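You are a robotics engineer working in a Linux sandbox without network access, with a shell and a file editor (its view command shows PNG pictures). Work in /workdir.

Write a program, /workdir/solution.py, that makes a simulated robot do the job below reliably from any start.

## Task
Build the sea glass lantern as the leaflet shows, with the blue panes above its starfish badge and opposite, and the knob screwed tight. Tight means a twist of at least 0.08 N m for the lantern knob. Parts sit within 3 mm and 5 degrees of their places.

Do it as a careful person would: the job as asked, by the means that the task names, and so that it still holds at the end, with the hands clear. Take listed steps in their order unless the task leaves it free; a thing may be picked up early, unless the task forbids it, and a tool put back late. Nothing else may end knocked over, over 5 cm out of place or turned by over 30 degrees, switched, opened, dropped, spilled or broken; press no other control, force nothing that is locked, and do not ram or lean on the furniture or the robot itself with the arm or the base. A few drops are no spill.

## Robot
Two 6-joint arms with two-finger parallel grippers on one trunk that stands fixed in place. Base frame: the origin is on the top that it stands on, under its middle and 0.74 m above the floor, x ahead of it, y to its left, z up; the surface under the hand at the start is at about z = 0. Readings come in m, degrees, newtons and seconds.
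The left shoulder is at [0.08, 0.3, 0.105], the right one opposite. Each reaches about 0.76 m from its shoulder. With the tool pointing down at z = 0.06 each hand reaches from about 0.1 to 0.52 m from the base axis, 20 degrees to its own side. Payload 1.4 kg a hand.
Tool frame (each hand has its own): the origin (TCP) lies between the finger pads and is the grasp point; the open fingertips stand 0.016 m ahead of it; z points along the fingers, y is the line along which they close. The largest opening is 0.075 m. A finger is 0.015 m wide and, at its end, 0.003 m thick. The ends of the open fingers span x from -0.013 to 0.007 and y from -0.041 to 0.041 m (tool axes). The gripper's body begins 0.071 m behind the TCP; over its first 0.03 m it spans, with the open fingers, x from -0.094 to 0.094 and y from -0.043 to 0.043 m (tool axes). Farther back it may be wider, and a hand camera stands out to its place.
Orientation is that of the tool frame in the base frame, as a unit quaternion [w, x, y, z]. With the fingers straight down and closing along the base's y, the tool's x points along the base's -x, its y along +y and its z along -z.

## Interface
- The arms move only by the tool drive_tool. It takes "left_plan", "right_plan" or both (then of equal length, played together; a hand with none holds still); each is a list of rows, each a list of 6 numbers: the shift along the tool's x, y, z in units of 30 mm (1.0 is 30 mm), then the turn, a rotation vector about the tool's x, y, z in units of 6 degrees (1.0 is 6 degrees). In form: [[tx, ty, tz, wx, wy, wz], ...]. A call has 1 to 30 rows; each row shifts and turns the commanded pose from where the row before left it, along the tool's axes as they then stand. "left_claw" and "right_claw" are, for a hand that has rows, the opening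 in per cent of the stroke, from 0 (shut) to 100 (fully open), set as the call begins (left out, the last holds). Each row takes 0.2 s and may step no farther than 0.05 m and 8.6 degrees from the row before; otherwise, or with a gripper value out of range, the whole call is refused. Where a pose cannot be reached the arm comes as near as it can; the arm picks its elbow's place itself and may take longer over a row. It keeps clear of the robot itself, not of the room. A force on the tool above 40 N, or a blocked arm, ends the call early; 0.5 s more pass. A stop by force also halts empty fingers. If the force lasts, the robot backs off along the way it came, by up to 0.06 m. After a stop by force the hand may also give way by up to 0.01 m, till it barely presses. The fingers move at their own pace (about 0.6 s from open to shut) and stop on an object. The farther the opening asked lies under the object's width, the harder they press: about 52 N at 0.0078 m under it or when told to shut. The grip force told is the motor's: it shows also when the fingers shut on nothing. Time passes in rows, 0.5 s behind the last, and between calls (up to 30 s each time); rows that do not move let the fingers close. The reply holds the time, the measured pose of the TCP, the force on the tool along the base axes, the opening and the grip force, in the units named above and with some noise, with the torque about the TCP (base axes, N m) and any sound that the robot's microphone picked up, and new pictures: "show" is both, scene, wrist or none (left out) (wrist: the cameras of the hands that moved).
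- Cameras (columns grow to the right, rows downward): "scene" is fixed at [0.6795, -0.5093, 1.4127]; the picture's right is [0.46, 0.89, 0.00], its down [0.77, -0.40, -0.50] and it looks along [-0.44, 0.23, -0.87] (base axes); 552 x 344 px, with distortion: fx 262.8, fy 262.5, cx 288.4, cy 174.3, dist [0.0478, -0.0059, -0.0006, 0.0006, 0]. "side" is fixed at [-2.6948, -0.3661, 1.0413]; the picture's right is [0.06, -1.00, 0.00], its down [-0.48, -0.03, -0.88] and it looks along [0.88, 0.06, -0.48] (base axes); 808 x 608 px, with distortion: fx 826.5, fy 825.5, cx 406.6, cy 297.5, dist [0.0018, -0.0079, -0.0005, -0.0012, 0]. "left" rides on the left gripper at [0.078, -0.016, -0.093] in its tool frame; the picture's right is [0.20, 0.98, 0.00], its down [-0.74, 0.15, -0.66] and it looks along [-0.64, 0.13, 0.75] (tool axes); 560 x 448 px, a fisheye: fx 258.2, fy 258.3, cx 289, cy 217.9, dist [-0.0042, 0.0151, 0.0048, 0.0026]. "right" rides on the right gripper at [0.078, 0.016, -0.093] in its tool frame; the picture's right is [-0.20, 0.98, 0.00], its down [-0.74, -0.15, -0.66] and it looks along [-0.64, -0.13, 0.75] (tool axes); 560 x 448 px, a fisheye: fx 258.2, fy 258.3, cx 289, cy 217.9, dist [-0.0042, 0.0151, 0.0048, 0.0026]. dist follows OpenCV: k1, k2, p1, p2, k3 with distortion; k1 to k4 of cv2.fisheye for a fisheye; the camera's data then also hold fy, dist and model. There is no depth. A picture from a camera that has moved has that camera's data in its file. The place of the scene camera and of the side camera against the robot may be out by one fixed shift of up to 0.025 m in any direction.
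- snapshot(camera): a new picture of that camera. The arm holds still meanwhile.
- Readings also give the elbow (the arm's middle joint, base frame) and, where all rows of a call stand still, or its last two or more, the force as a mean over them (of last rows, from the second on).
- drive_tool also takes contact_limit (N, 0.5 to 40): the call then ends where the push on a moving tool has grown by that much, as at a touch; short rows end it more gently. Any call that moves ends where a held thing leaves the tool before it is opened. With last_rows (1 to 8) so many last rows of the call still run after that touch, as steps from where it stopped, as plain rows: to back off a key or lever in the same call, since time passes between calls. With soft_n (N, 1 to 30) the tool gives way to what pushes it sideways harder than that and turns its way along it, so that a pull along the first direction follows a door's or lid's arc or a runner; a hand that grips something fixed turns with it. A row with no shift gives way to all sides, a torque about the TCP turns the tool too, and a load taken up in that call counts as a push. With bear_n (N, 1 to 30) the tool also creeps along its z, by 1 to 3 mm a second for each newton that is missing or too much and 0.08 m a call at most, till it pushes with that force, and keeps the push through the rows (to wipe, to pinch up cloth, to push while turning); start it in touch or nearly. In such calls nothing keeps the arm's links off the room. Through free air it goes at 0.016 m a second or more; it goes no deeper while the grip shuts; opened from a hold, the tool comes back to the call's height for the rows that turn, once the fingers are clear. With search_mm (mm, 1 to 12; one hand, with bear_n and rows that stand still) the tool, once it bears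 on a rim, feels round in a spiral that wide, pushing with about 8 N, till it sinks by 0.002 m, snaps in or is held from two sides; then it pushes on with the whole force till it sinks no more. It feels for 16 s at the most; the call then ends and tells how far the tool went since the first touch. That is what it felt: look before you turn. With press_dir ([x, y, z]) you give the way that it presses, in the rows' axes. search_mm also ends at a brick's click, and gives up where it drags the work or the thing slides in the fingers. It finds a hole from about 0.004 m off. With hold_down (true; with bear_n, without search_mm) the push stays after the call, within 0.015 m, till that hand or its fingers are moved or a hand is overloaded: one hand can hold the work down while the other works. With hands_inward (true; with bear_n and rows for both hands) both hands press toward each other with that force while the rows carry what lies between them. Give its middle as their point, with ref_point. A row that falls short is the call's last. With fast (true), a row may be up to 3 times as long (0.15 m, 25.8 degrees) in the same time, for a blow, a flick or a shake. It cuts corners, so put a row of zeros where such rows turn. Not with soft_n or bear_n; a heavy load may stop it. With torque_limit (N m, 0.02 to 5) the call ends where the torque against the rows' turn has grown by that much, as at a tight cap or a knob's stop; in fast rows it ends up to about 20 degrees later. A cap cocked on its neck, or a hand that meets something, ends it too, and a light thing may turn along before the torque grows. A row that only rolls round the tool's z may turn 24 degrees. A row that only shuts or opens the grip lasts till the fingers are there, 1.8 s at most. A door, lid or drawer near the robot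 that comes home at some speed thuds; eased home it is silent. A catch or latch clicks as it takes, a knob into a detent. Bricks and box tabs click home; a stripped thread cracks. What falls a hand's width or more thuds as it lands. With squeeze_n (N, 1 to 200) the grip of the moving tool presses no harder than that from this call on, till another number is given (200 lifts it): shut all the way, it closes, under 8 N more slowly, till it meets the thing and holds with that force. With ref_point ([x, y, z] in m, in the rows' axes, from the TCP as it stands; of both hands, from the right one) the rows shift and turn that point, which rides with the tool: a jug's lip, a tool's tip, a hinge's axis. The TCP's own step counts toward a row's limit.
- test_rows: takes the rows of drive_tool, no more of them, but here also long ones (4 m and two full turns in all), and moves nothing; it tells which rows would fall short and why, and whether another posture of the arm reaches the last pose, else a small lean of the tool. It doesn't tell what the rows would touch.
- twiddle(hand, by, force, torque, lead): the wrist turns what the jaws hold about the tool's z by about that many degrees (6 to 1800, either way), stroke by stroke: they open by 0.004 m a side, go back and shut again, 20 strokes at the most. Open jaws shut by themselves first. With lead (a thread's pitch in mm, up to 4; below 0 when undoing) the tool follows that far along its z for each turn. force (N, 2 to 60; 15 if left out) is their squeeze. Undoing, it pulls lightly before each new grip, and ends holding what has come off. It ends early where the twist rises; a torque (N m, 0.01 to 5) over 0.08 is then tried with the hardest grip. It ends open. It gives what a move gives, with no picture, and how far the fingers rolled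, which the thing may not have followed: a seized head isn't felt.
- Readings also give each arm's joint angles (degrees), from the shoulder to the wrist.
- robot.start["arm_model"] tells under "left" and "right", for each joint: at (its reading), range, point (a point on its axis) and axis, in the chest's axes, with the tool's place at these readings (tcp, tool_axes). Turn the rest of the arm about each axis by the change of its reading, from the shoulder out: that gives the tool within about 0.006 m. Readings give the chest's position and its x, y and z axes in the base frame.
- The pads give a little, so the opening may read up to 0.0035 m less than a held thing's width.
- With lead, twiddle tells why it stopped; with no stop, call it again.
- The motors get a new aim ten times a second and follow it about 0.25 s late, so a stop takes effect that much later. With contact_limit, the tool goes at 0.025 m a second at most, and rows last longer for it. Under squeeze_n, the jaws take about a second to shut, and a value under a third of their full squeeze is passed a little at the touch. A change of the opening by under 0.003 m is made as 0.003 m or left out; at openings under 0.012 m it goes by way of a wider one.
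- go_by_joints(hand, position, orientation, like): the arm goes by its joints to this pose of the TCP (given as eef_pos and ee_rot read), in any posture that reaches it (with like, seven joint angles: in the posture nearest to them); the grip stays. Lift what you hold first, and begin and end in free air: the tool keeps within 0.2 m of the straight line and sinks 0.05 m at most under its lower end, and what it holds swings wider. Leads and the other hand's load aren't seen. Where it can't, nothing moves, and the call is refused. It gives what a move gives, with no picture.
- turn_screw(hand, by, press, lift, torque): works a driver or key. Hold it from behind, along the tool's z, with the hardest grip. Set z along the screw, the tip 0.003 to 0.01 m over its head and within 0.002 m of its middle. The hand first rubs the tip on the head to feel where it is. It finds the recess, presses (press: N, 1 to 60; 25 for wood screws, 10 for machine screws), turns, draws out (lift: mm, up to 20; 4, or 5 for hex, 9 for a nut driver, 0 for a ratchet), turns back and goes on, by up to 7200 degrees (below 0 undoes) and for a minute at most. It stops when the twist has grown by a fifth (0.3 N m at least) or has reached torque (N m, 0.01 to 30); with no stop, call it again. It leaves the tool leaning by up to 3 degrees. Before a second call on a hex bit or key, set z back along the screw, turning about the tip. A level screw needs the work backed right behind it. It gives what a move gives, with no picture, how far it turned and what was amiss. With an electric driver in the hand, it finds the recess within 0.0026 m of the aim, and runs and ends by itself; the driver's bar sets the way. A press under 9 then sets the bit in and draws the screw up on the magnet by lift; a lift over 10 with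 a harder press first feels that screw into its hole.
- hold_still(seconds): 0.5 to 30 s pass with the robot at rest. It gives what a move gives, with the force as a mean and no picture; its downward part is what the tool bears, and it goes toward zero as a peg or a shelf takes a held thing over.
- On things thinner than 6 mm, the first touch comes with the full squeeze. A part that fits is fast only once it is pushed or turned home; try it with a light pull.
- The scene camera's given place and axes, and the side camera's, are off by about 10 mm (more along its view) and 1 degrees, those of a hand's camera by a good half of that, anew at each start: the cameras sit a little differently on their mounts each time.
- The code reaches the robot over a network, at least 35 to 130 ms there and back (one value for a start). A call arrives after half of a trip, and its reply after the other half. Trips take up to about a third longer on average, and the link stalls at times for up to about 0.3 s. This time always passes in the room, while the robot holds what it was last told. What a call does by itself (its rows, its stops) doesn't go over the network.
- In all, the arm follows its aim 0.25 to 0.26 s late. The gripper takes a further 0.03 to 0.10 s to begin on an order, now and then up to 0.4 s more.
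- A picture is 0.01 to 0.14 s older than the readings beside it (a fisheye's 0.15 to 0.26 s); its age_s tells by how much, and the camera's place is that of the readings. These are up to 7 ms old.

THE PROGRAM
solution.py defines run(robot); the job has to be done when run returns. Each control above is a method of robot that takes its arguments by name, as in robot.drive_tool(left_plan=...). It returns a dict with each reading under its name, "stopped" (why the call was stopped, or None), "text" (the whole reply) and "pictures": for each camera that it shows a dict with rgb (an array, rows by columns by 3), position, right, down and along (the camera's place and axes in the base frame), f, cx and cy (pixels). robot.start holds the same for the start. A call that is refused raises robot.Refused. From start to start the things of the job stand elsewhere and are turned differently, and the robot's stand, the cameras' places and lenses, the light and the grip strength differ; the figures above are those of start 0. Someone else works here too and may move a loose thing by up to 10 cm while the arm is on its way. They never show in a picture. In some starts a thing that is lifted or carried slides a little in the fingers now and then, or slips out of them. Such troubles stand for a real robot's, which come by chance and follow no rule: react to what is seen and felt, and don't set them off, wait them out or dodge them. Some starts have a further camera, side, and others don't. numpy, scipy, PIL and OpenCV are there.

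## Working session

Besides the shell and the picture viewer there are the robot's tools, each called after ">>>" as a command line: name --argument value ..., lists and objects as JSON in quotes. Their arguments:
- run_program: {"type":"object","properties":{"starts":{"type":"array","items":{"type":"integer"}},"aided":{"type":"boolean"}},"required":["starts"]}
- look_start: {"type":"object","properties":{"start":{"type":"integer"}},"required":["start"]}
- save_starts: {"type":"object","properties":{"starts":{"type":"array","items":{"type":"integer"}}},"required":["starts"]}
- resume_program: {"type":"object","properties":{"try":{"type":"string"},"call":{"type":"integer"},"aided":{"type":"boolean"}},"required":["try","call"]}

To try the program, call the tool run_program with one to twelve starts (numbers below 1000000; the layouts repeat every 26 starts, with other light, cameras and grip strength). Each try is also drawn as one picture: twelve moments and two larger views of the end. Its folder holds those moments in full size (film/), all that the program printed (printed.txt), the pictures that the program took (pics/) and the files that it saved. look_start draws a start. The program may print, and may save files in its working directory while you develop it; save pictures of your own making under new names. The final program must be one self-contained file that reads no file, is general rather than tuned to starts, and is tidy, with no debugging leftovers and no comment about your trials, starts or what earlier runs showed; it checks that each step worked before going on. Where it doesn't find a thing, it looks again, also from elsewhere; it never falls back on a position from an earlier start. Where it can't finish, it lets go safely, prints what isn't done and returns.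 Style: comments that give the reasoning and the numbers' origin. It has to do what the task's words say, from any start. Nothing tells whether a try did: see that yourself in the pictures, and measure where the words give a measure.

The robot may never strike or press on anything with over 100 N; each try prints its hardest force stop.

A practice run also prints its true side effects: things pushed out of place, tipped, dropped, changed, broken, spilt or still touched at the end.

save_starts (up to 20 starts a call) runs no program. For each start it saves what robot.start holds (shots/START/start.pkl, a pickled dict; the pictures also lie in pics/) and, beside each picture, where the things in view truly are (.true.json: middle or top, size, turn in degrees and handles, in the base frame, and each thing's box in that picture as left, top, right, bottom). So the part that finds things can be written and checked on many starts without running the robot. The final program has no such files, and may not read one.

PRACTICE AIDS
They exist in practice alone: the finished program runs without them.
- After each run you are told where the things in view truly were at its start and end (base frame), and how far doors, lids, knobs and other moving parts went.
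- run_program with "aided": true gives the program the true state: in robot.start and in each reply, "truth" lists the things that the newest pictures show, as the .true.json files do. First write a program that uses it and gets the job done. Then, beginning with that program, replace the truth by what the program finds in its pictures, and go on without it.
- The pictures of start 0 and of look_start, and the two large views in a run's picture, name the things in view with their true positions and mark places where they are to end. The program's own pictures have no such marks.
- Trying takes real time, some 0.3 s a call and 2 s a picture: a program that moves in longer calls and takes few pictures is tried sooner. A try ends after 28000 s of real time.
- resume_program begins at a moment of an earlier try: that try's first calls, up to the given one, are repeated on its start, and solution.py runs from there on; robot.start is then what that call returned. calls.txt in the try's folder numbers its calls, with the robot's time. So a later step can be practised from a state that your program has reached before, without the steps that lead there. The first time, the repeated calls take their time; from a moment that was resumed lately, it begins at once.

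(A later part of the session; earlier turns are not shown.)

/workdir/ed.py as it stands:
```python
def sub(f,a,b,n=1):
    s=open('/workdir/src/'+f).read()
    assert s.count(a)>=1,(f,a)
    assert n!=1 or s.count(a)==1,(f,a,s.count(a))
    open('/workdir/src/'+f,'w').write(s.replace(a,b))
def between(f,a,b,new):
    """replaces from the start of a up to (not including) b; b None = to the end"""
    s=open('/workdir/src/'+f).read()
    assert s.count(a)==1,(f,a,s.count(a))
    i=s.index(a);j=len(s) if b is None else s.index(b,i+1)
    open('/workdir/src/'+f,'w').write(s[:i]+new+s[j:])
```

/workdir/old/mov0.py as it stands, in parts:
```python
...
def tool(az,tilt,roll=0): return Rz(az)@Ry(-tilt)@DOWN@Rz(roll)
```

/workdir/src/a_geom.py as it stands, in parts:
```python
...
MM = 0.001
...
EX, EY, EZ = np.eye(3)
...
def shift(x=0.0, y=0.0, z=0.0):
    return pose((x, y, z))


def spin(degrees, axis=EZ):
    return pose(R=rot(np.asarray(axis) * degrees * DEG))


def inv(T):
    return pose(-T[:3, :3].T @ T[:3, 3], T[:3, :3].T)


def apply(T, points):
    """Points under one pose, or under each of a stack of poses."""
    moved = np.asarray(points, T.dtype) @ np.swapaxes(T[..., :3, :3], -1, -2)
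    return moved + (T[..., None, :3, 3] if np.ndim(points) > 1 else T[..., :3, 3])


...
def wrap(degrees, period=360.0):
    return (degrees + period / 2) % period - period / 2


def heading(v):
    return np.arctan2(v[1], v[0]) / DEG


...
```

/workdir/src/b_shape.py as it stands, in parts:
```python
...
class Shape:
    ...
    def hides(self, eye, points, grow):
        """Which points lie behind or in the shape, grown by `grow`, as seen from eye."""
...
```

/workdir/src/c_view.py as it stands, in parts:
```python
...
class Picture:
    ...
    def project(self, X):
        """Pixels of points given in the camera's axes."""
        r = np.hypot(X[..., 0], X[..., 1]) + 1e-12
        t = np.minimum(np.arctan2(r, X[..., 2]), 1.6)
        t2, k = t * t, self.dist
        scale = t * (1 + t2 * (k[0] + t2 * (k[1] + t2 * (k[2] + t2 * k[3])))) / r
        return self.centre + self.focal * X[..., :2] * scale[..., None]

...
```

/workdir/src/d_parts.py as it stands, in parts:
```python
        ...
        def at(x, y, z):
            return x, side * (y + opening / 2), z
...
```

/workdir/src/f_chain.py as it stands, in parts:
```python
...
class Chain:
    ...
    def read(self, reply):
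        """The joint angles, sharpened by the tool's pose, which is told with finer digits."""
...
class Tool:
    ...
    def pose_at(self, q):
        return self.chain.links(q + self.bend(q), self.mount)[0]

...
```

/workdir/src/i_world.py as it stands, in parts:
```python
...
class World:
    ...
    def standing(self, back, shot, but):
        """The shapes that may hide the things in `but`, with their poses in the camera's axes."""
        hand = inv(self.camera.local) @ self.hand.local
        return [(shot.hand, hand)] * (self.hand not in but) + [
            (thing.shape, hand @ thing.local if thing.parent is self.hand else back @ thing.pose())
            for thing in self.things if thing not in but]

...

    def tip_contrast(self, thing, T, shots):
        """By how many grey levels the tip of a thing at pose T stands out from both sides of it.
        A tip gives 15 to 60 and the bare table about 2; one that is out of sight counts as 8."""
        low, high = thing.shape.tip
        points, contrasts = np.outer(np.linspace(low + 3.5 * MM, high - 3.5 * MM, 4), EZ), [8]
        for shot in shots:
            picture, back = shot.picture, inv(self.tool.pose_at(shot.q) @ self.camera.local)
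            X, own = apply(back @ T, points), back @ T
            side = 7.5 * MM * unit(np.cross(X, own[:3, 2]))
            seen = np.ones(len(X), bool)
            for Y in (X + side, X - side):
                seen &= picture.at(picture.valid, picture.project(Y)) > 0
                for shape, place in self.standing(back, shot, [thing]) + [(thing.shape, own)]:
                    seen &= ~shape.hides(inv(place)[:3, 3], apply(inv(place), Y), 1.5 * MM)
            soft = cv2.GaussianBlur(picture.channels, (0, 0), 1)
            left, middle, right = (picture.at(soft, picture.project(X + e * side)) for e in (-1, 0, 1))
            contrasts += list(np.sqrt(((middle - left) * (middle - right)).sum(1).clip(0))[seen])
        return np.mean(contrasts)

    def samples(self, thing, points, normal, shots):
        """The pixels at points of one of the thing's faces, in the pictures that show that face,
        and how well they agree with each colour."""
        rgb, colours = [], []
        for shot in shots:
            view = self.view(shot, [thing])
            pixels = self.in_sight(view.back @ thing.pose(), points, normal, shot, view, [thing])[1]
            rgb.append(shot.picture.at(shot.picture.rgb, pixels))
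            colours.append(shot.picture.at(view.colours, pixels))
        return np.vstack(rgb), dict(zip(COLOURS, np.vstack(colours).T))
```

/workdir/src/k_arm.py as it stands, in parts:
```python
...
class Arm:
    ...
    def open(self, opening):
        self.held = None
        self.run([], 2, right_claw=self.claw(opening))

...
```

```bash
cd /workdir && cat src/m_grip.py src/n_move.py
```

```text
# ----------------------------------------------------------------------------------------------
# Ways to hold each part, places to put it, and the choice among them.
# ----------------------------------------------------------------------------------------------

def grip(tilt, lowest, across=0.0):
    """The hand in a part's axes: closing along y round y = across, leaning by tilt, with the
    fingers' lowest point at a height (mm)."""
    T = spin(180 - tilt, EY)
    tips = apply(T, MM * np.array([(7, 0, 16), (-13, 0, 16)]))
    return shift(-apply(T, (0, 0, 6 * MM))[0], across * MM, lowest * MM - tips[:, 2].min()) @ T


def turning_grips(height, most=165):
    """Grips for a part that is not upright: the fingers' ends close on its axis, at a height."""
    return [(shift(z=height * MM) @ spin(180 - tilt, EY) @ shift(2 * MM, 0, -10 * MM), 1)
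            for tilt in range(-most, most + 1, 15)]


def tight_grips(heights, backs):
    """Grips for a part that has fallen into a tight spot: anywhere along it, and less deep."""
    return [(T @ shift(z=-back * MM), abs(height - np.mean(heights)) / 25 + back / 2)
            for height in heights for T, _ in turning_grips(height) for back in backs]


class Handling:
    """grips: (hand in the part's axes, cost); `turning` ones serve only to lay it down anew.
    width: of the part between the pads; gap: how much wider they open; squeeze (N); lift: how far
    it must go straight up to be free; play: how exactly it must meet its seat; tight: further
    grips, for which the fingers open less."""

    def __init__(self, shape, grips, turning, width, gap, squeeze, lift, play, tight=None):
        balls = hand_probe(round(width) + 4)
        rows = [(T, cost, k < len(grips)) for k, (T, cost) in enumerate(grips + turning)
                if (shape.distance(apply(T, balls[:, :3])) > balls[:, 3] / 2).all()]
        self.grips, self.costs, self.final = map(np.array, zip(*rows))
        self.width, self.open, self.squeeze = width * MM, (width + gap) * MM, squeeze
        self.lift, self.play = lift * MM, play * MM
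        self.tight = tight and Handling(shape, [], tight, width, 12, squeeze, lift, play)


HOLDER = Handling(holder_shape(), [(grip(tilt, low), abs(tilt) / 10 + (low - 8) / 2)
                                   for tilt in range(-30, 41, 10) for low in (8, 12)],
                  turning_grips(11), width=50, gap=18, squeeze=25, lift=15, play=0.6,
                  tight=tight_grips((11, 17), (0, 3)))
CANDLE = Handling(candle_shape(), [(grip(tilt, 23), abs(tilt) / 10) for tilt in range(-50, 61, 10)],
                  turning_grips(24), width=38, gap=26, squeeze=20, lift=15, play=0.7,
                  tight=tight_grips((10, 21, 32), (0, 3)))
# The arm cannot hold the hand upright at the height of the posts' tops, so it leans.
POST = Handling(post_shape(), [(grip(tilt, low), tilt / 25 + low / 15)
                               for tilt in range(30, 72, 2) for low in (96, 86, 76, 66, 56)]
                + [(T, 12) for T, _ in turning_grips(75, 60)],
                turning_grips(60, 120), width=18, gap=24, squeeze=200, lift=24, play=0.5,
                tight=tight_grips((10, 35, 60, 85, 105), (0, 6)))
PANE = Handling(pane_shape("glass"), [(grip(tilt, low), abs(tilt) / 30 + (70 - low) / 30)
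                                      for tilt in range(-50, 66, 5) for low in range(70, 39, -5)],
                [], width=4, gap=18, squeeze=40, lift=22, play=0.7)
FRAME = Handling(frame_shape(), [(grip(tilt, 1.5, PITCH * side), abs(tilt) / 15)
                                 for tilt in range(-30, 46, 5) for side in (-1, 1)],
                 [], width=24, gap=20, squeeze=50, lift=15, play=0.7)
ROOF = Handling(roof_shape(), [(grip(tilt, 36), abs(tilt) / 15) for tilt in range(-30, 56, 5)],
                [], width=35.8, gap=26, squeeze=40, lift=15, play=0.7)
KNOB = Handling(knob_shape(), [(grip(tilt, 9), abs(tilt - 35) / 15) for tilt in range(20, 66, 5)],
                turning_grips(19), width=27.5, gap=26, squeeze=20, lift=15, play=0.6,
                tight=tight_grips((16, 22), (0, 3, 5)))


class Seat:
    """A part's pose in a frame (a thing; None: the table). In mm above that: entry, where it meets
    what guides it; clear, where it can touch nothing; drop, from where it may be left to fall."""

    def __init__(self, frame, local, entry=0.0, clear=0.0, drop=0.0):
        self.frame, self.local = frame, local
        self.entry, self.clear, self.drop = entry * MM, max(entry, clear) * MM, drop * MM

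    def origin(self):
        return np.eye(4) if self.frame is None else self.frame.pose()

    def pose(self, x=0.0, y=0.0, z=0.0):
        return self.origin() @ shift(x, y, z) @ self.local

    def miss(self, thing, spot=(0, 0, 0)):
        """How far off a spot of a thing is, along the frame's axes."""
        return apply(inv(self.origin()) @ thing.pose(), spot) - apply(self.local, spot)

    def skew(self, thing):
        """By how many degrees a thing is turned out of the seat, as far as that shows."""
        R, period = (inv(self.pose()) @ thing.pose())[:3, :3], thing.shape.period
        return max(angle_between(R[:, 2], EZ), abs(wrap(heading(R[:, 0]), period)) if period else 0)

    def holds(self, thing):
        """Within the task's 3 mm and 5 degrees. It cannot truly lie too deep, but a rounded rim
        makes it seem so."""
        miss = self.miss(thing, thing.shape.middle)
        miss[2] *= 1 if miss[2] > 0 else 0.3
        return np.linalg.norm(miss) < 2.8 * MM and self.skew(thing) < 5


def turns_of(shape):
    return np.array([spin(a) for a in np.arange(0, 360, shape.period or 15)])


def rate_grips(planner, thing, T, handling, grips, leeway, rise, more=0.0, drop=0.0):
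    """The cost of each (turn, grip) for a part at pose T that also has to be carried straight up
    by `rise`, and by some `more` where it may lean; and the height, up to `drop`, at which the
    hand would let go. The leeway is in degrees at a joint's limit, and half as many mm."""
    hands = (T @ turns_of(thing.shape)[:, None] @ grips).reshape(-1, 4, 4)
    obstacles = planner.obstacles([thing])
    cost, let_go = np.full(len(hands), np.inf), np.zeros(len(hands))
    # The fingers have to point downward and close about level.
    left = np.flatnonzero((hands[:, 2, 2] < -0.2) & (np.abs(hands[:, 2, 1]) < 0.45))
    top, room, cramped = np.zeros((len(hands), 6)), np.zeros(len(hands)), np.zeros(len(hands))
    if len(left):
        top[left], reached = planner.solve(shift(z=rise) @ hands[left], None, leeway)
        # Near its stretch the elbow opens by a degree for each millimetre.
        left = left[reached & (top[left, 2] > planner.limits[2, 0] - leeway + more / MM)]
        room[left] = planner.clearance(top[left], handling.width, obstacles)
        left = left[room[left] > (1 - leeway / 2) * MM]
    if len(left):       # the open hand should be able to come and go along its fingers
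        q, reached = planner.solve(shift(z=drop + 10 * MM) @ hands[left] @ shift(z=-30 * MM), top[left])
        cramped[left] = ~reached | (planner.clearance(q, handling.open, obstacles) < 3 * MM)
    for height in np.arange(0, drop + MM, 10 * MM):
        if not len(left):
            break
        q, reached = planner.solve(shift(z=height) @ hands[left], top[left], leeway)
        gap = np.min([room[left]] + [planner.clearance(q, opening, obstacles)
                                     for opening in (handling.width, handling.open)], 0)
        spare = np.minimum(planner.spare(q), planner.spare(top[left]))
        # With the elbow bent less than 55 degrees the arm overshoots small steps by millimetres.
        own = 0.06 * np.maximum(10 - spare, 0) ** 2 + 0.06 * np.maximum(11 - gap / MM, 0) ** 2 \
            + 0.008 * np.maximum(55 - top[left, 2], 0) ** 2 + 0.15 * height / MM + 0.002 * np.abs(q[:, 4:] - (90, 0)).sum(1) \
            + 15 * np.abs(hands[left, 2, 1]) + 8 * cramped[left]
        better = reached & (gap > (1 - leeway / 2) * MM) & (own < cost[left])
        cost[left[better]], let_go[left[better]] = own[better], height
        left = left[~(reached & (gap > 4 * MM))]
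    return cost.reshape(-1, len(grips)), let_go.reshape(-1, len(grips))


def rate_seat(planner, thing, seat, handling, grips, leeway=0.0):
    return rate_grips(planner, thing, seat.pose(), handling, grips, leeway,
                      seat.entry + 2 * MM, seat.clear - seat.entry + 2 * MM, seat.drop)


# ----------------------------------------------------------------------------------------------
# Picking up and putting in. Nothing is forced: the soft wrist would let a pushed part turn in the
# pads, so each part is lined up by sight, and its progress downward tells whether it goes in.
# ----------------------------------------------------------------------------------------------

# Where a part is tried if it does not go in, in steps of 2.5 times its play.
PROBES = np.array([(0, 0), (0, 0), (1, 0), (-1, 0), (0, 1), (0, -1), (1, 1), (-1, -1), (1, -1), (-1, 1)])


class Mover:
    def __init__(self, world, arm):
        self.world, self.arm, self.planner = world, arm, arm.planner

    def aside(self, hand, opening):
        """The roomiest straight way for the open hand, from this pose out into free air: poses
        7.5 mm apart, the last one's joint angles, and the least room on the way."""
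        planner, best, choice = self.planner, -np.inf, None
        obstacles = planner.obstacles()
        back, distances = -hand[:3, 2], 7.5 * MM * np.arange(1, 15)
        for k, way in enumerate((back, unit(back + EZ), EZ, unit(back + unit(back * (1, 1, 0))))):
            poses = np.array([shift(*way * distance) @ hand for distance in distances])
            q, reached = planner.solve(poses)
            room = np.where(reached, planner.clearance(q, opening, obstacles), -1)
            least = np.minimum.accumulate(room)
            worth = np.minimum(least, 5 * MM) + 0.3 * np.minimum(room, 20 * MM) \
                - 0.02 * np.abs(distances - 45 * MM) - 0.2 * MM * k
            end = 3 + worth[3:].argmax()
            if worth[end] > best:
                best, choice = worth[end], (poses[:end + 1], q[end], least[end])
        return choice

    def confirm(self, thing, least):
        self.arm.look(*self.world.carriers(thing) or [thing])      # a rack moves with its board
        if thing.fit.seen > 8 and thing.fit.match < least:
            raise Trouble(f"the {thing.name} is not where it was")

    def centre(self, hand):
        """Makes up for what friction has left of a move to this pose of the hand."""
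        pads = apply(self.world.tool.pose(), 6 * MM * EZ)
        miss = apply(hand, 6 * MM * EZ) - pads
        debug("grip miss", miss / MM)
        if np.linalg.norm(miss) > 8 * MM:
            raise Trouble("something is in the hand's way")
        if np.abs(miss).max() > 1.5 * MM:
            self.arm.nudge(pads, miss, rest=1)

    def reach(self, thing, handling, hold, least=0.75):
        """Brings the open fingers round a thing, with two looks on the way."""
        arm = self.arm
        arm.travel(self.aside(thing.pose() @ hold, handling.open)[1], handling.open, rest=3, show="wrist")
        self.confirm(thing, least)
        way, _, room = self.aside(thing.pose() @ hold, handling.open)
        if room < 0:
            raise Trouble(f"no room for the fingers at the {thing.name}")
        arm.slide(way[2], rest=3, show="wrist")
        self.confirm(thing, least)
        arm.slide(thing.pose() @ hold, 6 * MM, rest=2)
        self.centre(thing.pose() @ hold)

    def clasp(self, thing, handling, squeeze):
        self.arm.shut(squeeze)
        # The pads give, so the opening reads up to 3.5 mm under the width.
        if not max(handling.width - 5 * MM, handling.width / 2) < self.arm.opening < handling.width + 3 * MM:
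            raise Trouble(f"the fingers did not close on the {thing.name}")

    def pick(self, thing, handling, hold, lift, least):
        arm, world = self.arm, self.world
        self.reach(thing, handling, hold, least)
        self.clasp(thing, handling, handling.squeeze)
        world.jostle(thing.parent)
        askew = spin(wrap(heading(hold[:3, 1]), 90))     # the pads turn it square with themselves
        thing.turn(askew)
        thing.hand_over(world.hand)
        arm.held, arm.grasp = thing, arm.opening
        thing.loosen(in_pads(thing, (0.6, 2, 0.6), (2, 0.5, 2)))
        try:
            arm.slide(shift(z=lift) @ world.tool.pose(), 6 * MM, rest=3, show="wrist", touching=True)
        except Trouble:     # it may still be in its rack, which must not be dragged along
            arm.held = None
            thing.hand_over(None)
            raise
        # Once free, it lies midway between the pads, and flat faces lie flush with them.
        loose = 0.3 if thing.shape.period else 50
        thing.confine(world.hand, inv(hold) @ askew, in_pads(thing, (50, 0.2, 50), (loose, 50, loose)))
        arm.look()
        debug("in hand", to_twist(hold @ thing.local) / np.repeat([MM, DEG], 3), "opening", arm.opening)

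    def hold(self, thing):
        """The hand in the axes of the thing that it holds."""
        return inv(self.world.hand.local @ thing.local)

    def over(self, thing, seat, offset, height):
        """The joint angles that hold the thing this far above where it is clear of its seat. The
        wrist stands as it must at the entry, so only the large joints are left to move."""
        hold = self.hold(thing)
        hand = seat.pose(*offset, seat.entry) @ hold
        q, reached = self.planner.solve(hand[None], leeway=5)
        if not reached[0]:
            raise Trouble(f"the arm cannot hold the {thing.name} over its place")
        return self.planner.raised(self.planner.nearest(hand, q[0]), inv(hold)[:3, 3],
                                   seat.clear - seat.entry + height)

    def arrive(self, thing, handling, seat):
        """Carries the thing to above its seat, and returns the height at which to let go. The arm
        ends a long move up to 8 mm off. A slide in the fingers calls for a new plan."""
        for _ in range(3):
            cost, let_go = rate_seat(self.planner, thing, seat, handling, self.hold(thing)[None], 4)
            if not np.isfinite(cost.min()):
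                raise Trouble(f"the {thing.name} cannot be put in as it is held")
            seat.local, hold = seat.local @ turns_of(thing.shape)[cost.argmin()], self.hold(thing)
            self.arm.travel(self.over(thing, seat, (0, 0), 20 * MM), rest=3, show="wrist")
            self.arm.look(*self.world.carriers(seat.frame))
            debug_miss("arrive", thing, seat)
            if np.abs(to_twist(inv(hold) @ self.hold(thing)) / np.repeat([MM, DEG], 3)).max() < 4:
                break
        group = [] if seat.frame is None else [seat.frame, *self.world.riders(seat.frame)]
        seen = np.array([member.fit.seen for member in group])
        if seen.sum() > 20 and seen @ [member.fit.match for member in group] < 0.55 * seen.sum():
            raise Trouble(f"the {seat.frame.name} is not where it was")
        return let_go[cost.argmin(), 0]

    def nudge_to(self, thing, seat, spot):
        """Nudges the held thing toward a spot above its seat; returns what is left."""
        foot = thing.pose()[:3, 3]
        self.arm.nudge(foot, seat.pose(*spot)[:3, 3] - foot)
        debug_miss("nudge %.0f" % (spot[2] / MM), thing, seat)
        return seat.miss(thing) - spot

    def line_up(self, thing, handling, seat, offset):
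        """Brings the held thing to 2 mm over the entry; False if something is in its way."""
        self.arm.follow([self.over(thing, seat, offset, 7 * MM)], 4 * MM, rest=3, show="wrist",
                        touching=True)
        self.arm.look(*self.world.carriers(seat.frame))
        debug_miss("hover", thing, seat)
        for height in sorted({seat.clear, seat.entry}, reverse=True):
            for count in range(4):
                miss = self.nudge_to(thing, seat, np.r_[offset, height + 2 * MM])
                if np.abs(miss[:2]).max() < handling.play and miss[2] < 1.2 * MM:
                    break
                if count and miss[2] > 2.5 * MM:
                    return False
        return True

    def lower(self, thing, seat, offset, let_go):
        """Lowers the lined-up thing to the height at which to let go; False if it sticks."""
        for depth in (2 * MM, 6 * MM):
            if depth < seat.entry + 1 * MM:
                miss = self.nudge_to(thing, seat, np.r_[offset, seat.entry - depth])
                if miss[2] > 3 * MM or np.hypot(*miss[:2]) > 4 * MM:
                    return False
        # A long way has a check half way down. At the end the thing is aimed 1 mm too deep.
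        way = seat.entry - let_go
        for height in [seat.entry - 25 * MM] * int(way > 40 * MM) + [let_go - 1 * MM]:
            self.arm.slide(seat.pose(z=height) @ self.hold(thing), 4 * MM, rest=3, show="wrist",
                           touching=True)
            self.world.jostle(seat.frame)
            self.arm.look()
            debug_miss("down %.0f" % (height / MM), thing, seat)
            miss = seat.miss(thing)
            if miss[2] - height > np.clip(way / 2, 4 * MM, 10 * MM) + 1 * MM \
                    or seat.entry and (np.hypot(*miss[:2]) > 5 * MM or seat.skew(thing) > 5):
                return False
        return True

    def draw_out(self, thing, seat):
        self.world.jostle(seat.frame)
        if seat.miss(thing)[2] < seat.clear - 8 * MM:
            self.arm.slide(seat.pose(z=seat.clear + 2 * MM) @ self.hold(thing), 5 * MM, touching=True)

    def put(self, thing, handling, seat, trials=6, goes_in=None):
        """Puts the held thing into its seat, and draws the hand back."""
        let_go = self.arrive(thing, handling, seat)
        try:
            for offset in 2.5 * handling.play * PROBES[:trials]:
                debug("TRIAL", offset / MM)
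                if self.line_up(thing, handling, seat, offset) \
                        and (goes_in or self.lower)(thing, seat, offset, let_go):
                    break
                self.draw_out(thing, seat)
            else:
                raise Trouble(f"the {thing.name} does not go in")
        except Trouble:
            if self.arm.held:
                self.draw_out(thing, seat)
                self.arm.follow([self.over(thing, seat, (0, 0), 15 * MM)], 4 * MM, touching=True)
            raise
        self.arm.open(handling.open)
        if seat.entry:
            thing.put(seat.frame, seat.local, slack(thing, 0.8, 0.8))
        else:
            thing.hand_over(seat.frame)
            thing.loosen(slack(thing, 2, 2))
        self.withdraw()
        self.world.jostle(seat.frame)
        self.arm.look(thing)
        debug_miss("left", thing, seat)

    def withdraw(self):
        self.arm.slide(self.aside(self.world.tool.pose(), self.arm.opening)[0][-1], rest=3, show="wrist")
```

```bash
cd /workdir && cat t57.py; cat t50.py; sed -n 1,200p src/d_parts.py | grep -n -A28 "def post_shape\|def candle_shape"; cat src/l_kit.py
```

```text
"""tip test on the two looks before each refind line"""
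from t50 import *
SH={'candle':candle_shape(),'post':post_shape(),'candle holder':holder_shape(),'knob':knob_shape(),'roof':roof_shape(),'top frame':frame_shape(),'base':base_shape(),
 'blue pane':pane_shape('blue'),'green pane':pane_shape('green'),'pane':pane_shape('glass'),'post board':board_shape(POST_RACKS),'pane board':board_shape(PANE_RACKS),'leaflet':leaflet_shape()}
class Obj: pass
rows=[]
for run in sorted(glob.glob('runs/02[4589]_start*')+glob.glob('runs/03[01]_start*')):
    if not os.path.exists(run+'/log.txt'): continue
    L=open(run+'/log.txt').read().split('\n');last=None
    for i,l in enumerate(L):
        w=l.split()
        if not(l.startswith(('refind candle moved','refind post moved')) and 55<int(w[5])<125): continue
        n=w[1];at=np.array(eval(l[l.index('['):])) if '[' in l else None
        ns=looks(run[5:],0,i)[-2:];nxt=looks(run[5:],i,len(L))[:1]
        if not nxt: continue
        things=pickle.load(open(f'{run}/L{nxt[0]:03d}.pkl','rb'))['things']
        cand=[j for j,(m,T) in enumerate(things) if m==n and abs(T[2,2])<.6 and (at is None or np.linalg.norm(apply(T,SH[n].middle)-at)<.015)]
        if not cand: continue
        T=things[cand[0]][1]
        if last is not None and np.abs(last-T)[:3,2:].max()<0.02: continue
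        last=T
        ds=[pickle.load(open(f'{run}/L{k:03d}.pkl','rb')) for k in ns];S=[shot_of(run[5:],k) for k in ns]
        W=Obj();W.tool=Obj();W.camera=Obj();W.camera.local=np.eye(4)
        W.tool.pose_at=lambda q:[d['camera'] for d in ds if d['q'] is q or np.allclose(d['q'],q)][0]
        W.standing=lambda back,shot,but:[(shot.hand,inv(ds[0]['mount']))]+[(SH[m],back@U) for j,(m,U) in enumerate(things) if j!=cand[0]]
        t=Obj();t.shape=SH[n];F=T@shift(z=t.shape.tip[0])@spin(180,EX)
        a,b=(World.tip_contrast(W,t,A,S) for A in(T,F))
        rows.append(dict(run=run,ns=ns,n=n,T=T,a=a,b=b))
pickle.dump(rows,open('/tmp/tips2.pkl','wb'))
for n in('candle','post'):
    R=sorted((r for r in rows if r['n']==n),key=lambda r:r['a']/r['b']);print(n,len(R),' '.join('%.0f/%.0f'%(r['a'],r['b']) for r in R))
    tiles=[]
    for r in R[:9]:
      for k in r['ns']:
        d=pickle.load(open(f"{r['run']}/L{k:03d}.pkl",'rb'));pic=Picture(d['data']);back=inv(d['camera']);T=r['T'];sh=SH[n]
        im=cv2.resize(pic.rgb[...,::-1].astype('u1'),None,fx=3,fy=3,interpolation=cv2.INTER_CUBIC)
        for z,col in ((0,(255,0,0)),(sh.tip[1],(0,0,255))):
            p=pic.project(apply(back@T,z*EZ));cv2.circle(im,tuple((p*3+1).astype(int)),3,col,-1)
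        m=apply(back@T,sh.middle);c=(pic.project(m)*3);h=int(3*258*(sh.radius+.015)/np.linalg.norm(m))
        t=cv2.resize(cv2.getRectSubPix(im,(2*h,2*h),(float(c[0]),float(c[1]))),(280,280))
        cv2.putText(t,r['run'][5:]+' L%d %.0f/%.0f'%(k,r['a'],r['b']),(2,14),0,.45,(0,0,255),1);tiles.append(t)
    cv2.imwrite(f'/tmp/{n}.jpg',np.vstack([np.hstack(tiles[i:i+6]) for i in (0,6,12)]))
"""tint of true and false seat guesses"""
from dev import *
def shot_of(run,n):
    d=pickle.load(open(f'runs/{run}/L{n:03d}.pkl','rb'))
    return Shot(Picture(d['data']),d['q'],hand_shape(round(d['opening']/MM,1)))
def feed(job,run,ns):
    out=[]
    for n in ns:
        s=shot_of(run,n);job.world.tool.stand_at(s.q);job.world.hand.shape=s.hand;job.world.observe(s);out.append(s)
    return out
def looks(run,a,b):
    """numbers of the looks between two log lines"""
    L=open(f'runs/{run}/log.txt').read().split('\n')[a:b]
    return [int(l.split()[0][1:]) for l in L if l.startswith('   L')]
if __name__=='__main__':
    job=ck('runs/030_start7/ck_drop30.pkl');parts,h,seat=job.todo[0];t=job.kit.holder
    S=feed(job,'030_start7',range(12,18))
    for sh in (S[2:4],S[4:6]):
        f=job.world.seek(t.shape,sh,[t],np.array([0.35,-0.1,0.02]),[seat.pose()]);print('->',f and f[0][:3,3])
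    job=ck('runs/030_start12/ck_drop%d.pkl'%321);parts,h,seat=job.todo[0]
    t=[p for p in job.kit.panes if p not in job.world.things][0]
    ns=looks('030_start12',926,983);print(ns)
    S=feed(job,'030_start12',ns)
    f=job.world.seek(t.shape,S[-2:],[t],seat.pose()[:3,3],[seat.pose()]);print('->',f and f[0][:3,3])
53:def post_shape():
54-    s = Shape("cream", 90, (0, 90))
55-    s.block((-9, 9), (-9, 9), (0, 112.4))
56-    s.drum((4, 112.4), (4, 116), (1.5, 122.5))
57-    s.tip = 112.4 * MM, 122.5 * MM
58-    s.uprights(9, (0, 112.4), 16)
59-    for k in range(4):
60-        out, side = rot(EZ * k * np.pi / 2)[:, :2].T
61-        s.edge(9 * out - 9 * side, 9 * out + 9 * side, 4)
62-        s.edge(9 * out - 2.2 * side + 18.4 * EZ, 9 * out + 2.2 * side + 18.4 * EZ, 2, dark=EZ)
63-        for e in (-1, 1):
64-            groove = 9 * out + 2.2 * e * side
65-            s.edge(groove + 18 * EZ, groove + 104 * EZ, 12, dark=-e * side)
66-            s.edge(9 * out + 4 * e * side + 112.4 * EZ, 9 * (out + e * side) + 112.4 * EZ, 2)
67-    s.mantle((4, 112.4), (4, 117), 3)
68-    return s.finish()
69-
70-
71-def pane_shape(colour):
72-    s = Shape(colour, 180, (0, 90), rough=2)
73-    s.glossy = True
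74-    s.block((-42.5, 42.5), (-2, 2), (0, 94))
75-    for y in (-2, 2):
76-        for z in (0, 94):
77-            s.edge((-42.5, y, z), (42.5, y, z), 14)
78-        for x in (-42.5, 42.5):
79-            s.edge((x, y, 0), (x, y, 94), 14)
80-    # The hand's camera sees a held pane edge on, and then only its corners tell where it ends.
81-    for x, z in ((-42.5, 0), (42.5, 0), (-42.5, 94), (42.5, 94)):
--
130:def candle_shape():
131-    s = Shape("cream", 0, (0, 90))
132-    s.drum((19, 0), (19, 41))
133-    s.paint = "flame"
134-    s.drum((2, 41), (4, 48), (1, 58))
135-    s.tip = 41 * MM, 58 * MM
136-    s.circle(19, 41, 32)
137-    s.circle(19, 0, 32)
138-    s.mantle((19, 0), (19, 41), 10)
139-    s.shoulder(4, 47.5, 12)
140-    return s.finish()
141-
142-
143-def knob_shape():
144-    s = Shape("brass", 0, (0, 92, 146, 180))
145-    collar, body = [(10.85, 0), (10.85, 9.85)], [(13.75, 12), (13.75, 25.4), (5.9, 30.55)]
146-    s.drum(*collar)
147-    s.paint = "pale"
148-    s.drum((11, 9.85), *body)
149-    s.circle(*collar[0], 32)
150-    s.circle(11, 9.85, 32, dark=-1)
151-    for rim in body:
152-        s.shoulder(*rim, 28)
153-    s.mantle(*collar, 4)
154-    s.mantle(*body[:2], 5)
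155-    s.mantle(*body[1:], 3)
156-    return s.finish()
157-
158-


# ----------------------------------------------------------------------------------------------
# Finding the kit.
# ----------------------------------------------------------------------------------------------

# Stances (azimuth, reach, height, tilt, roll) from which the camera sees all that the arm can
# reach; the second set also looks round the arm's own foot and behind the lantern. They lie high
# over the tallest part, so they are safe before anything has been seen.
SURVEY = [(-15, 0.22, 0.18, 12, 0), (25, 0.24, 0.18, 12, 0), (65, 0.22, 0.18, 12, 0),
          (45, 0.33, 0.21, 28, 20), (15, 0.33, 0.21, 28, 0), (-10, 0.38, 0.21, 28, -20)]
SECOND_SURVEY = [(-30, 0.3, 0.18, 10, -30), (-30, 0.28, 0.2, 22, 60), (0, 0.3, 0.18, 10, 60),
                 (45, 0.42, 0.22, 35, 60), (75, 0.3, 0.18, 10, 60), (90, 0.28, 0.2, 22, 60)]


class Kit:
    """The things on the bench. The base's axes are turned so that its badge faces along -y."""

    def __init__(self, world, arm):
        self.world, self.arm = world, arm
        self.surveys, self.racks = [SURVEY, SECOND_SURVEY], {}
        # Up first, then round.
        rise = arm.planner.stance(arm.tool.q[0], 0.26, 0.185, 15, 0)
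        arm.follow(arm.planner.solve(rise[None])[0], rest=0, right_claw=arm.claw(8 * MM))
        self.shots = self.survey(self.surveys.pop(0))
        self.base = self.insist("base", self.find_base)
        self.insist("starfish badge", self.find_badge)
        self.find("leaflet", leaflet_shape(), needed=False)
        # Large things first: once known, they are masked out in the search for the others.
        self.roof = self.find("roof", roof_shape())
        self.frame = self.find("top frame", frame_shape())
        self.panes = self.find_board("pane", PANE_RACKS, pane_shape("glass"), PANE_SEATS)
        self.posts = self.find_board("post", POST_RACKS, post_shape(), POST_SEATS)
        self.holder = self.find("candle holder", holder_shape())
        self.candle = self.find("candle", candle_shape())
        self.knob = self.find("knob", knob_shape())
        for thing in (self.roof, self.frame, self.holder, self.candle, self.knob):
            world.settle(thing)
        self.sort_panes()

    def visit(self, postures, *doubted):
        """Pictures from each of these postures that the arm finds a way to."""
        shots = []
        for q in postures:
            with suppress(Trouble):
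                self.arm.travel(q, rest=3, show="wrist")
                shots.append(self.arm.look(*doubted))
        return shots

    def survey(self, stances):
        arm, planner = self.arm, self.arm.planner
        q = planner.solve(np.array([planner.stance(*stance) for stance in stances]))[0]
        return self.visit(q[planner.clearance(q, arm.opening, planner.obstacles(), arm.load) > 20 * MM])

    def inspect(self, thing):
        return self.visit(self.arm.planner.vantages(thing, self.arm.opening, self.arm.load), thing)

    def insist(self, name, attempt, needed=True):
        """What the attempt finds in the pictures so far, or else in more from elsewhere."""
        while True:
            found = attempt()
            if found or (not self.surveys and not needed):
                return found
            if not self.surveys:
                raise Trouble(f"the {name} is not to be seen")
            self.shots += self.survey(self.surveys.pop(0))

    def find_base(self):
        # Till the base has shown how the arm errs, the pictures are too far apart to be joined.
        world, shape = self.world, base_shape()
        for shot in self.shots[1:] + self.shots[:1]:
            found = world.seek(shape, [shot], least=0.8)
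            if found:
                base = world.add("base", shape)
                order = sorted(self.shots, key=lambda other: np.abs(other.q - shot.q).sum())
                world.place(base, (found[0], order))
                world.floors.append((base, (68 * MM, 68 * MM), DECK * MM))
                spots = MM * np.array([(x, y, DECK) for x in (-55, -35, 0, 35, 55) for y in (-36, 36)])
                white = np.median(world.samples(base, spots, EZ, self.shots)[0], 0)
                world.white = white / white[1]
                return base
        return None

    def find_badge(self):
        """The badge is a blue plate, 40 mm wide, round the starfish in the middle of one side."""
        spots = MM * np.array([(x, -68, z) for x in (-15, -11, 11, 15) for z in (19, 23, 27)])
        for turn in (spin(90 * k) for k in range(4)):
            blue = self.world.samples(self.base, apply(turn, spots), -turn[:3, 1], self.shots)[1]["blue"]
            if blue.sum() > 0.4 * (len(blue) + 5):
                self.base.turn(turn)
                return True
        return False

    def find(self, name, shape, needed=True):
        found = self.insist(name, lambda: self.world.seek(shape, self.shots), needed)
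        if found:
            thing = self.world.add(name, shape)
            self.world.place(thing, found)
            return thing
        return None

    def find_board(self, name, racks, shape, seats):
        """A board is sought together with the four parts that stand in its racks."""
        world = self.world
        found = self.insist(name + " board",
                            lambda: world.seek(board_shape(racks, shape, seats), self.shots))
        board = world.add(name + " board", board_shape(racks))
        # They stand on the board itself, so their height and their lean are known closely.
        play = spread(np.array([0.8, 0.3, 0.15]), np.array([0.4, 0.15, 0.3]))
        parts = [world.add(name, shape, board, seat, play) for seat in seats]
        world.place(board, found)
        world.floors.append((board, (130 * MM, 120 * MM), BOARD * MM))
        self.racks[name] = board
        return parts

    def sort_panes(self):
        spots = MM * np.array([(x, 0, z) for x in range(-32, 33, 8) for z in range(30, 88, 8)])
        blueness = []
        for pane in self.panes:
            faces = [self.world.samples(pane, spots, side * EY, self.shots)[1] for side in (-1, 1)]
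            blue, green = (sum(face[colour].sum() for face in faces) for colour in ("blue", "green"))
            blueness.append((blue + 1) / (blue + green + 2))
        debug("blueness", np.round(blueness, 2))
        for rank, k in enumerate(np.argsort(blueness)):
            colour = "green" if rank < 2 else "blue"
            self.panes[k].name, self.panes[k].shape = colour + " pane", pane_shape(colour)

    def refind(self, thing, guesses=()):
        """Looks closely at where a thing was, and then all round, for where it is now. What rides
        on it is sought with it. A find counts once a look aimed at it has borne it out."""
        world, surveys, seen = self.world, [SURVEY, SECOND_SURVEY], []
        riders, shape, before = world.riders(thing), world.whole(thing), thing.pose()
        least = 0.5 if riders else 0.7 if thing is self.base else 0.55     # joints hide edges
        for _ in range(6):
            shots, aim = self.inspect(thing), apply(thing.pose(), shape.middle)
            if shots and not thing.shape.loose and thing.fit.match > 0.75:
                return
            found = shots and world.seek(shape, shots, [thing, *riders], aim,
                                         [thing.pose(), *guesses], least)
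            if found and np.linalg.norm(apply(found[0], shape.middle) - aim) < 30 * MM:
                break
            while surveys and not found:
                seen += self.survey(surveys.pop(0))
                found = seen and world.seek(shape, seen, [thing, *riders], least=least)
            if not found:
                raise Trouble(f"the {thing.name} is not to be seen")
            thing.put(None, found[0], slack(thing, 4, 5))
        T, shots = found
        # Of the turns at which it looks the same, the one nearest to how it stood.
        T = max(T @ turns_of(thing.shape), key=lambda turned: turned[:3, 0] @ before[:3, 0])
        moved = np.linalg.norm(apply(T, shape.middle) - apply(before, shape.middle))
        debug("refind", thing.name, "moved %.1f" % (moved / MM), "tilt %.0f" % angle_between(T[:3, 2], EZ), "at", apply(T, shape.middle).round(3).tolist())
        if shape.loose and not riders or moved > 8 * MM:
            world.place(thing, (T, shots))
            world.settle(thing)
```

```bash
cd /workdir && cat src/b_shape.py | sed -n 1,177p; cat ed.py
```

```text
# ----------------------------------------------------------------------------------------------
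# Shapes: convex solids (for hiding and for collisions) and edges (to be matched in pictures).
# ----------------------------------------------------------------------------------------------

CORNERS = ((1, 1), (-1, 1), (-1, -1), (1, -1))


class Shape:
    """Built from measures in mm, kept in m. `dark` is the side of an edge known to be darker."""

    def __init__(self, paint="pale", period=90, tilts=(0,), rough=1):
        self.paint = paint              # the colour of the solids added next
        self.period = period            # the turn about z after which it looks the same; 0: round
        self.tilts = tilts              # the turns about x at which it can rest on a table
        self.rough = rough              # how much less exact than usual its measures are
        self.solids = []                # (convex hull, colour)
        self.mantles = []               # round walls, whose outline depends on the view
        self.points, self.tangents, self.dark = (np.zeros((0, 3)) for _ in range(3))
        self.line = np.zeros(0, int)    # which edge each point belongs to
        self.lines = 0
        self.blunt = []                 # the edges that show only where they bound the shape
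        self.glossy = False
        self.tip = None                 # heights of a thin tip, all that tells its two ends apart

    def solid(self, corners):
        self.solids.append((ConvexHull(np.array(corners, float) * MM), self.paint))

    def block(self, x, y, z):
        self.solid([(a, b, c) for a in x for b in y for c in z])

    def drum(self, *rims):
        """A convex round solid through rims given as (radius, z)."""
        a = np.arange(16) * np.pi / 8
        self.solid([(r * np.cos(t), r * np.sin(t), z) for r, z in rims for t in a])

    def tube(self, inner, outer, z):
        for k in range(8):
            a = (k + np.array([0, 0.5, 1])) * np.pi / 4
            wall = [(outer, t) for t in a] + [(inner / np.cos(np.pi / 8), t) for t in a[::2]]
            self.solid([(r * np.cos(t), r * np.sin(t), h) for r, t in wall for h in z])

    def _add(self, points, tangents, dark):
        self.points = np.vstack([self.points, points * MM])
        self.tangents = np.vstack([self.tangents, np.broadcast_to(unit(tangents), points.shape)])
        self.dark = np.vstack([self.dark, np.broadcast_to(dark, points.shape)])
        self.line = np.r_[self.line, np.full(len(points), self.lines)]
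        self.lines += 1

    def edge(self, a, b, count, dark=(0, 0, 0)):
        a, b = np.array(a, float), np.array(b, float)
        share = (np.arange(count) + 1.0) / (count + 1)
        self._add(a + share[:, None] * (b - a), b - a, np.array(dark, float))

    def square(self, half, z, count, at=(0, 0), dark=0):
        """The four sides of a level square; dark is +1 for darker inside, -1 for outside."""
        for k in range(4):
            out, side = rot(EZ * k * np.pi / 2)[:, :2].T
            middle = np.array([*at, z]) + half * out
            self.edge(middle - half * side, middle + half * side, count, -dark * out)

    def rectangle(self, x, y, z):
        for k in (0, 1):
            self.edge((x[0], y[k], z), (x[1], y[k], z), int(x[1] - x[0]) // 12 + 1)
            self.edge((x[k], y[0], z), (x[k], y[1], z), int(y[1] - y[0]) // 12 + 1)

    def uprights(self, half, z, count):
        for x, y in CORNERS:
            self.edge((x * half, y * half, z[0]), (x * half, y * half, z[1]), count)

    def circle(self, radius, z, count, dark=0):
        for a in np.split(np.arange(count) * 2 * np.pi / count, 4):
            out = np.c_[np.cos(a), np.sin(a), 0 * a]
            self._add(radius * out + z * EZ, np.cross(EZ, out), -dark * out)

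    def shoulder(self, radius, z, count):
        self.circle(radius, z, count)
        self.blunt += range(self.lines - 4, self.lines)

    def mantle(self, low, high, count):
        """The wall between two rims, each (radius, z)."""
        self.mantles.append((np.array(low) * MM, np.array(high) * MM, count))

    def include(self, other, T):
        """Adds another shape's solids and straight edges, at pose T."""
        self.solids += [(ConvexHull(apply(T, hull.points)), paint) for hull, paint in other.solids]
        for k in range(other.lines):
            on = other.line == k
            self._add(apply(T, other.points[on]) / MM, other.tangents[on] @ T[:3, :3].T,
                      other.dark[on] @ T[:3, :3].T)

    def finish(self):
        """Packs the solids' planes into arrays, padded with planes that cut nothing."""
        planes = [np.unique(hull.equations.round(7), axis=0) for hull, _ in self.solids]
        self.normals = np.zeros((len(planes), max(map(len, planes)), 3), np.float32)
        self.offsets = np.ones(self.normals.shape[:2], np.float32)
        for k, own in enumerate(planes):
            self.normals[k, :len(own)], self.offsets[k, :len(own)] = own[:, :3], -own[:, 3]
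        self.corners = np.vstack([hull.points for hull, _ in self.solids])
        self.low, self.high = self.corners.min(0), self.corners.max(0)
        self.middle = (self.low + self.high) / 2
        self.radius = np.linalg.norm(self.corners - self.middle, axis=1).max()
        self.loose = self.radius < 0.1      # a part, not the base, a board or the leaflet
        return self

    @cached_property
    def skin(self):
        """Points strewn evenly over the surface, with their normals and colours."""
        triangles = np.vstack([hull.points[hull.simplices] for hull, _ in self.solids])
        normals = np.vstack([hull.equations[:, :3] for hull, _ in self.solids])
        paints = np.concatenate([[list(COLOURS).index(paint)] * hull.nsimplex
                                 for hull, paint in self.solids])
        sides = triangles[:, 1:] - triangles[:, :1]
        area = np.linalg.norm(np.cross(sides[:, 0], sides[:, 1]), axis=1)
        random = np.random.default_rng(0)
        k = random.choice(len(area), 3000, p=area / area.sum())
        points = (random.dirichlet((1, 1, 1), len(k))[:, None] @ triangles[k])[:, 0]
        bare = self.distance(points + 0.2 * MM * normals[k]) > 0
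        return points[bare], normals[k][bare], paints[k][bare]

    @cached_property
    def cloud(self):
        """Corners and surface points some 6 mm apart, to be tested against other shapes."""
        points = np.vstack([self.corners, self.points, self.skin[0]])
        return points[np.unique(np.floor(points / (6 * MM)), axis=0, return_index=True)[1]]

    def resting(self, yaw, tilt):
        """The pose in which it lies on the plane z = 0, with its middle over the origin."""
        T = spin(yaw) @ spin(tilt, EX)
        return shift(*-apply(T, self.middle)[:2], -apply(T, self.corners)[:, 2].min()) @ T

    def edges(self, eye):
        """Points, tangents, dark sides and edge numbers, with the outlines as seen from eye."""
        parts = [(self.points, self.tangents, self.dark, self.line)]
        for k, ((r0, z0), (r1, z1), count) in enumerate(self.mantles):
            # The line of sight grazes a cone where it lies in the cone's tangent plane.
            reach = (r0 + (r1 - r0) * (eye[2] - z0) / (z1 - z0)) / (np.hypot(*eye[:2]) + 1e-9)
            for side in (0, 1) if abs(reach) < 0.9 else ():
                a = np.arctan2(eye[1], eye[0]) + (2 * side - 1) * np.arccos(reach)
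                out = np.array([np.cos(a), np.sin(a), 0])
                low, high = r0 * out + z0 * EZ, r1 * out + z1 * EZ
                points = low + np.outer((np.arange(count) + 1.0) / (count + 1), high - low)
                parts.append((points, np.tile(unit(high - low), (count, 1)), points * 0,
                              np.full(count, self.lines + 2 * k + side)))
        return [np.concatenate(column) for column in zip(*parts)]

    def shows(self, eye, points, line):
        """Which of its own edge points can be made out from eye."""
        behind = points + np.isin(line, self.blunt)[:, None] * 3 * MM * unit(points - eye)
        shown = ~self.hides(eye, behind, -0.15 * MM)
        if self.glossy:     # a face seen at under 12 degrees mirrors what is around it
            on = np.abs(points @ self.normals[0].T - self.offsets[0]) < 0.01 * MM
            shown &= (on * (unit(eye - points) @ self.normals[0].T)).max(1) > 0.2
        return shown

    def hides(self, eye, points, grow):
        """Which points lie behind or in the shape, grown by `grow`, as seen from eye."""
        rays = points - eye
        share = np.clip(rays @ (self.middle - eye) / (rays * rays).sum(1), 0, 1)
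        miss = np.linalg.norm(eye + share[:, None] * rays - self.middle, axis=1)
        near = np.flatnonzero(miss < self.radius + 2 * abs(grow))
        hidden = np.zeros(len(points), bool)
        if len(near):
            room = (self.offsets + grow - self.normals @ eye).astype(np.float32)[..., None]
            slope = self.normals @ rays[near].T.astype(np.float32)
            slope[slope == 0] = 1e-12
            cut = room / slope
            enter = np.maximum(np.where(slope < 0, cut, 0).max(1), 0)
            leave = np.minimum(np.where(slope > 0, cut, 1).min(1), 1)
            hidden[near] = (enter < leave).any(0)
        return hidden

    def distance(self, points):
        """A lower bound of each point's distance from the shape; below zero inside."""
        gaps = self.normals @ points.T.astype(np.float32) - self.offsets[..., None]
        return gaps.max(1).min(0)
def sub(f,a,b,n=1):
    s=open('/workdir/src/'+f).read()
    assert s.count(a)>=1,(f,a)
    assert n!=1 or s.count(a)==1,(f,a,s.count(a))
    open('/workdir/src/'+f,'w').write(s.replace(a,b))
def between(f,a,b,new):
    """replaces from the start of a up to (not including) b; b None = to the end"""
    s=open('/workdir/src/'+f).read()
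    assert s.count(a)==1,(f,a,s.count(a))
    i=s.index(a);j=len(s) if b is None else s.index(b,i+1)
    open('/workdir/src/'+f,'w').write(s[:i]+new+s[j:])
```

```bash
cd /workdir && python - <<'E'
from ed import *
sub('b_shape.py','''        self.tip = None                 # heights of a thin tip, all that tells its two ends apart
''','''        self.stripes = None             # see `stripe`
''')
sub('b_shape.py','''    def include(self, other, T):''','''    def stripe(self, length, radius, z, half, count):
        """A body of this length looks the same end for end, but for a narrow stripe between two
        heights. For each of some sides that it is seen from: rows of points on it and beside it."""
        self.flip = shift(z=length * MM) @ spin(180, EX)
        rows = MM * np.array([[(radius, y, h) for h in np.linspace(*z, 4)] for y in (-half, 0, half)])
        self.stripes = {k * 360 / count: apply(spin(k * 360 / count), rows) for k in range(count)}

    def include(self, other, T):''')
sub('d_parts.py','''    s.tip = 112.4 * MM, 122.5 * MM
''','''    s.stripe(112.4, 9, (99, 108), 5.5, 4)       # the grooves end short of the foot
''')
sub('d_parts.py','''    s.tip = 41 * MM, 58 * MM
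''','''    s.stripe(41, 0, (44.5, 54.5), 7.5, 24)
''')
between('i_world.py','    def tip_contrast(','    def samples(','''    def contrast(self, thing, T, shots):
        """By how many grey levels the stripe of a thing at pose T stands out from both sides of it.
        A stripe gives 15 to 60 and a bare surface about 2; one that is out of sight counts as 8."""
        stripes, contrasts = thing.shape.stripes, [8]
        for shot in shots:
            picture, back = shot.picture, inv(self.tool.pose_at(shot.q) @ self.camera.local)
            bearing = heading(inv(back @ T)[:2, 3])
            rows = apply(back @ T, stripes[min(stripes, key=lambda a: abs(wrap(a - bearing, 360)))])
            seen = np.ones(rows.shape[1], bool)
            for X in rows[::2]:
                seen &= picture.at(picture.valid, picture.project(X)) > 0
                seen &= ~thing.shape.hides(inv(back @ T)[:3, 3], apply(inv(back @ T), X), -0.2 * MM)
                for shape, place in self.standing(back, shot, [thing]):
                    seen &= ~shape.hides(inv(place)[:3, 3], apply(inv(place), X), 1.5 * MM)
            soft = cv2.GaussianBlur(picture.channels, (0, 0), 1)
            left, middle, right = (picture.at(soft, picture.project(X)) for X in rows)
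            contrasts += list(np.sqrt(((middle - left) * (middle - right)).sum(1).clip(0))[seen])
        return np.mean(contrasts)

''')
s=open('t57.py').read()
s=s.replace("F=T@shift(z=t.shape.tip[0])@spin(180,EX)","F=T@t.shape.flip").replace("World.tip_contrast","World.contrast").replace("(sh.tip[1],(0,0,255))","(sh.high[2],(0,0,255))")
open('t57.py','w').write(s)
E
grep -n "def apply" -A4 src/a_geom.py; grep -n "def wrap" -A4 src/a_geom.py; python build.py && python t57.py
```

```text
50:def apply(T, points):
51-    """Points under one pose, or under each of a stack of poses."""
52-    moved = np.asarray(points, T.dtype) @ np.swapaxes(T[..., :3, :3], -1, -2)
53-    return moved + (T[..., None, :3, 3] if np.ndim(points) > 1 else T[..., :3, 3])
54-
77:def wrap(degrees, period=360.0):
78-    return (degrees + period / 2) % period - period / 2
79-
80-
81-def heading(v):
2722 lines
candle 32 2/42 3/57 2/35 4/43 5/26 23/35 44/21 48/12 26/6 42/7 40/6 50/7 23/3 33/4 33/3 29/3 35/3 34/3 27/2 49/4 41/3 54/4 51/3 42/3 37/2 53/3 44/2 45/2 50/2 43/1 46/1 48/1
post 73 3/49 7/77 11/101 9/76 34/63 37/63 9/6 2/1 13/6 30/10 42/12 38/11 19/5 4/1 30/7 48/11 64/14 68/14 85/17 64/12 62/12 66/12 74/13 31/5 81/14 76/13 65/11 81/13 82/13 90/14 60/9 73/11 82/12 75/11 81/12 70/10 76/11 67/10 90/13 71/10 85/12 74/10 95/12 105/14 77/10 73/9 72/9 77/9 103/10 100/10 79/8 56/5 73/7 73/7 70/6 54/4 78/6 86/6 46/3 66/5 75/5 35/2 94/6 80/5 99/6 70/4 78/4 70/3 111/5 85/3 48/1 79/2 61/1
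```

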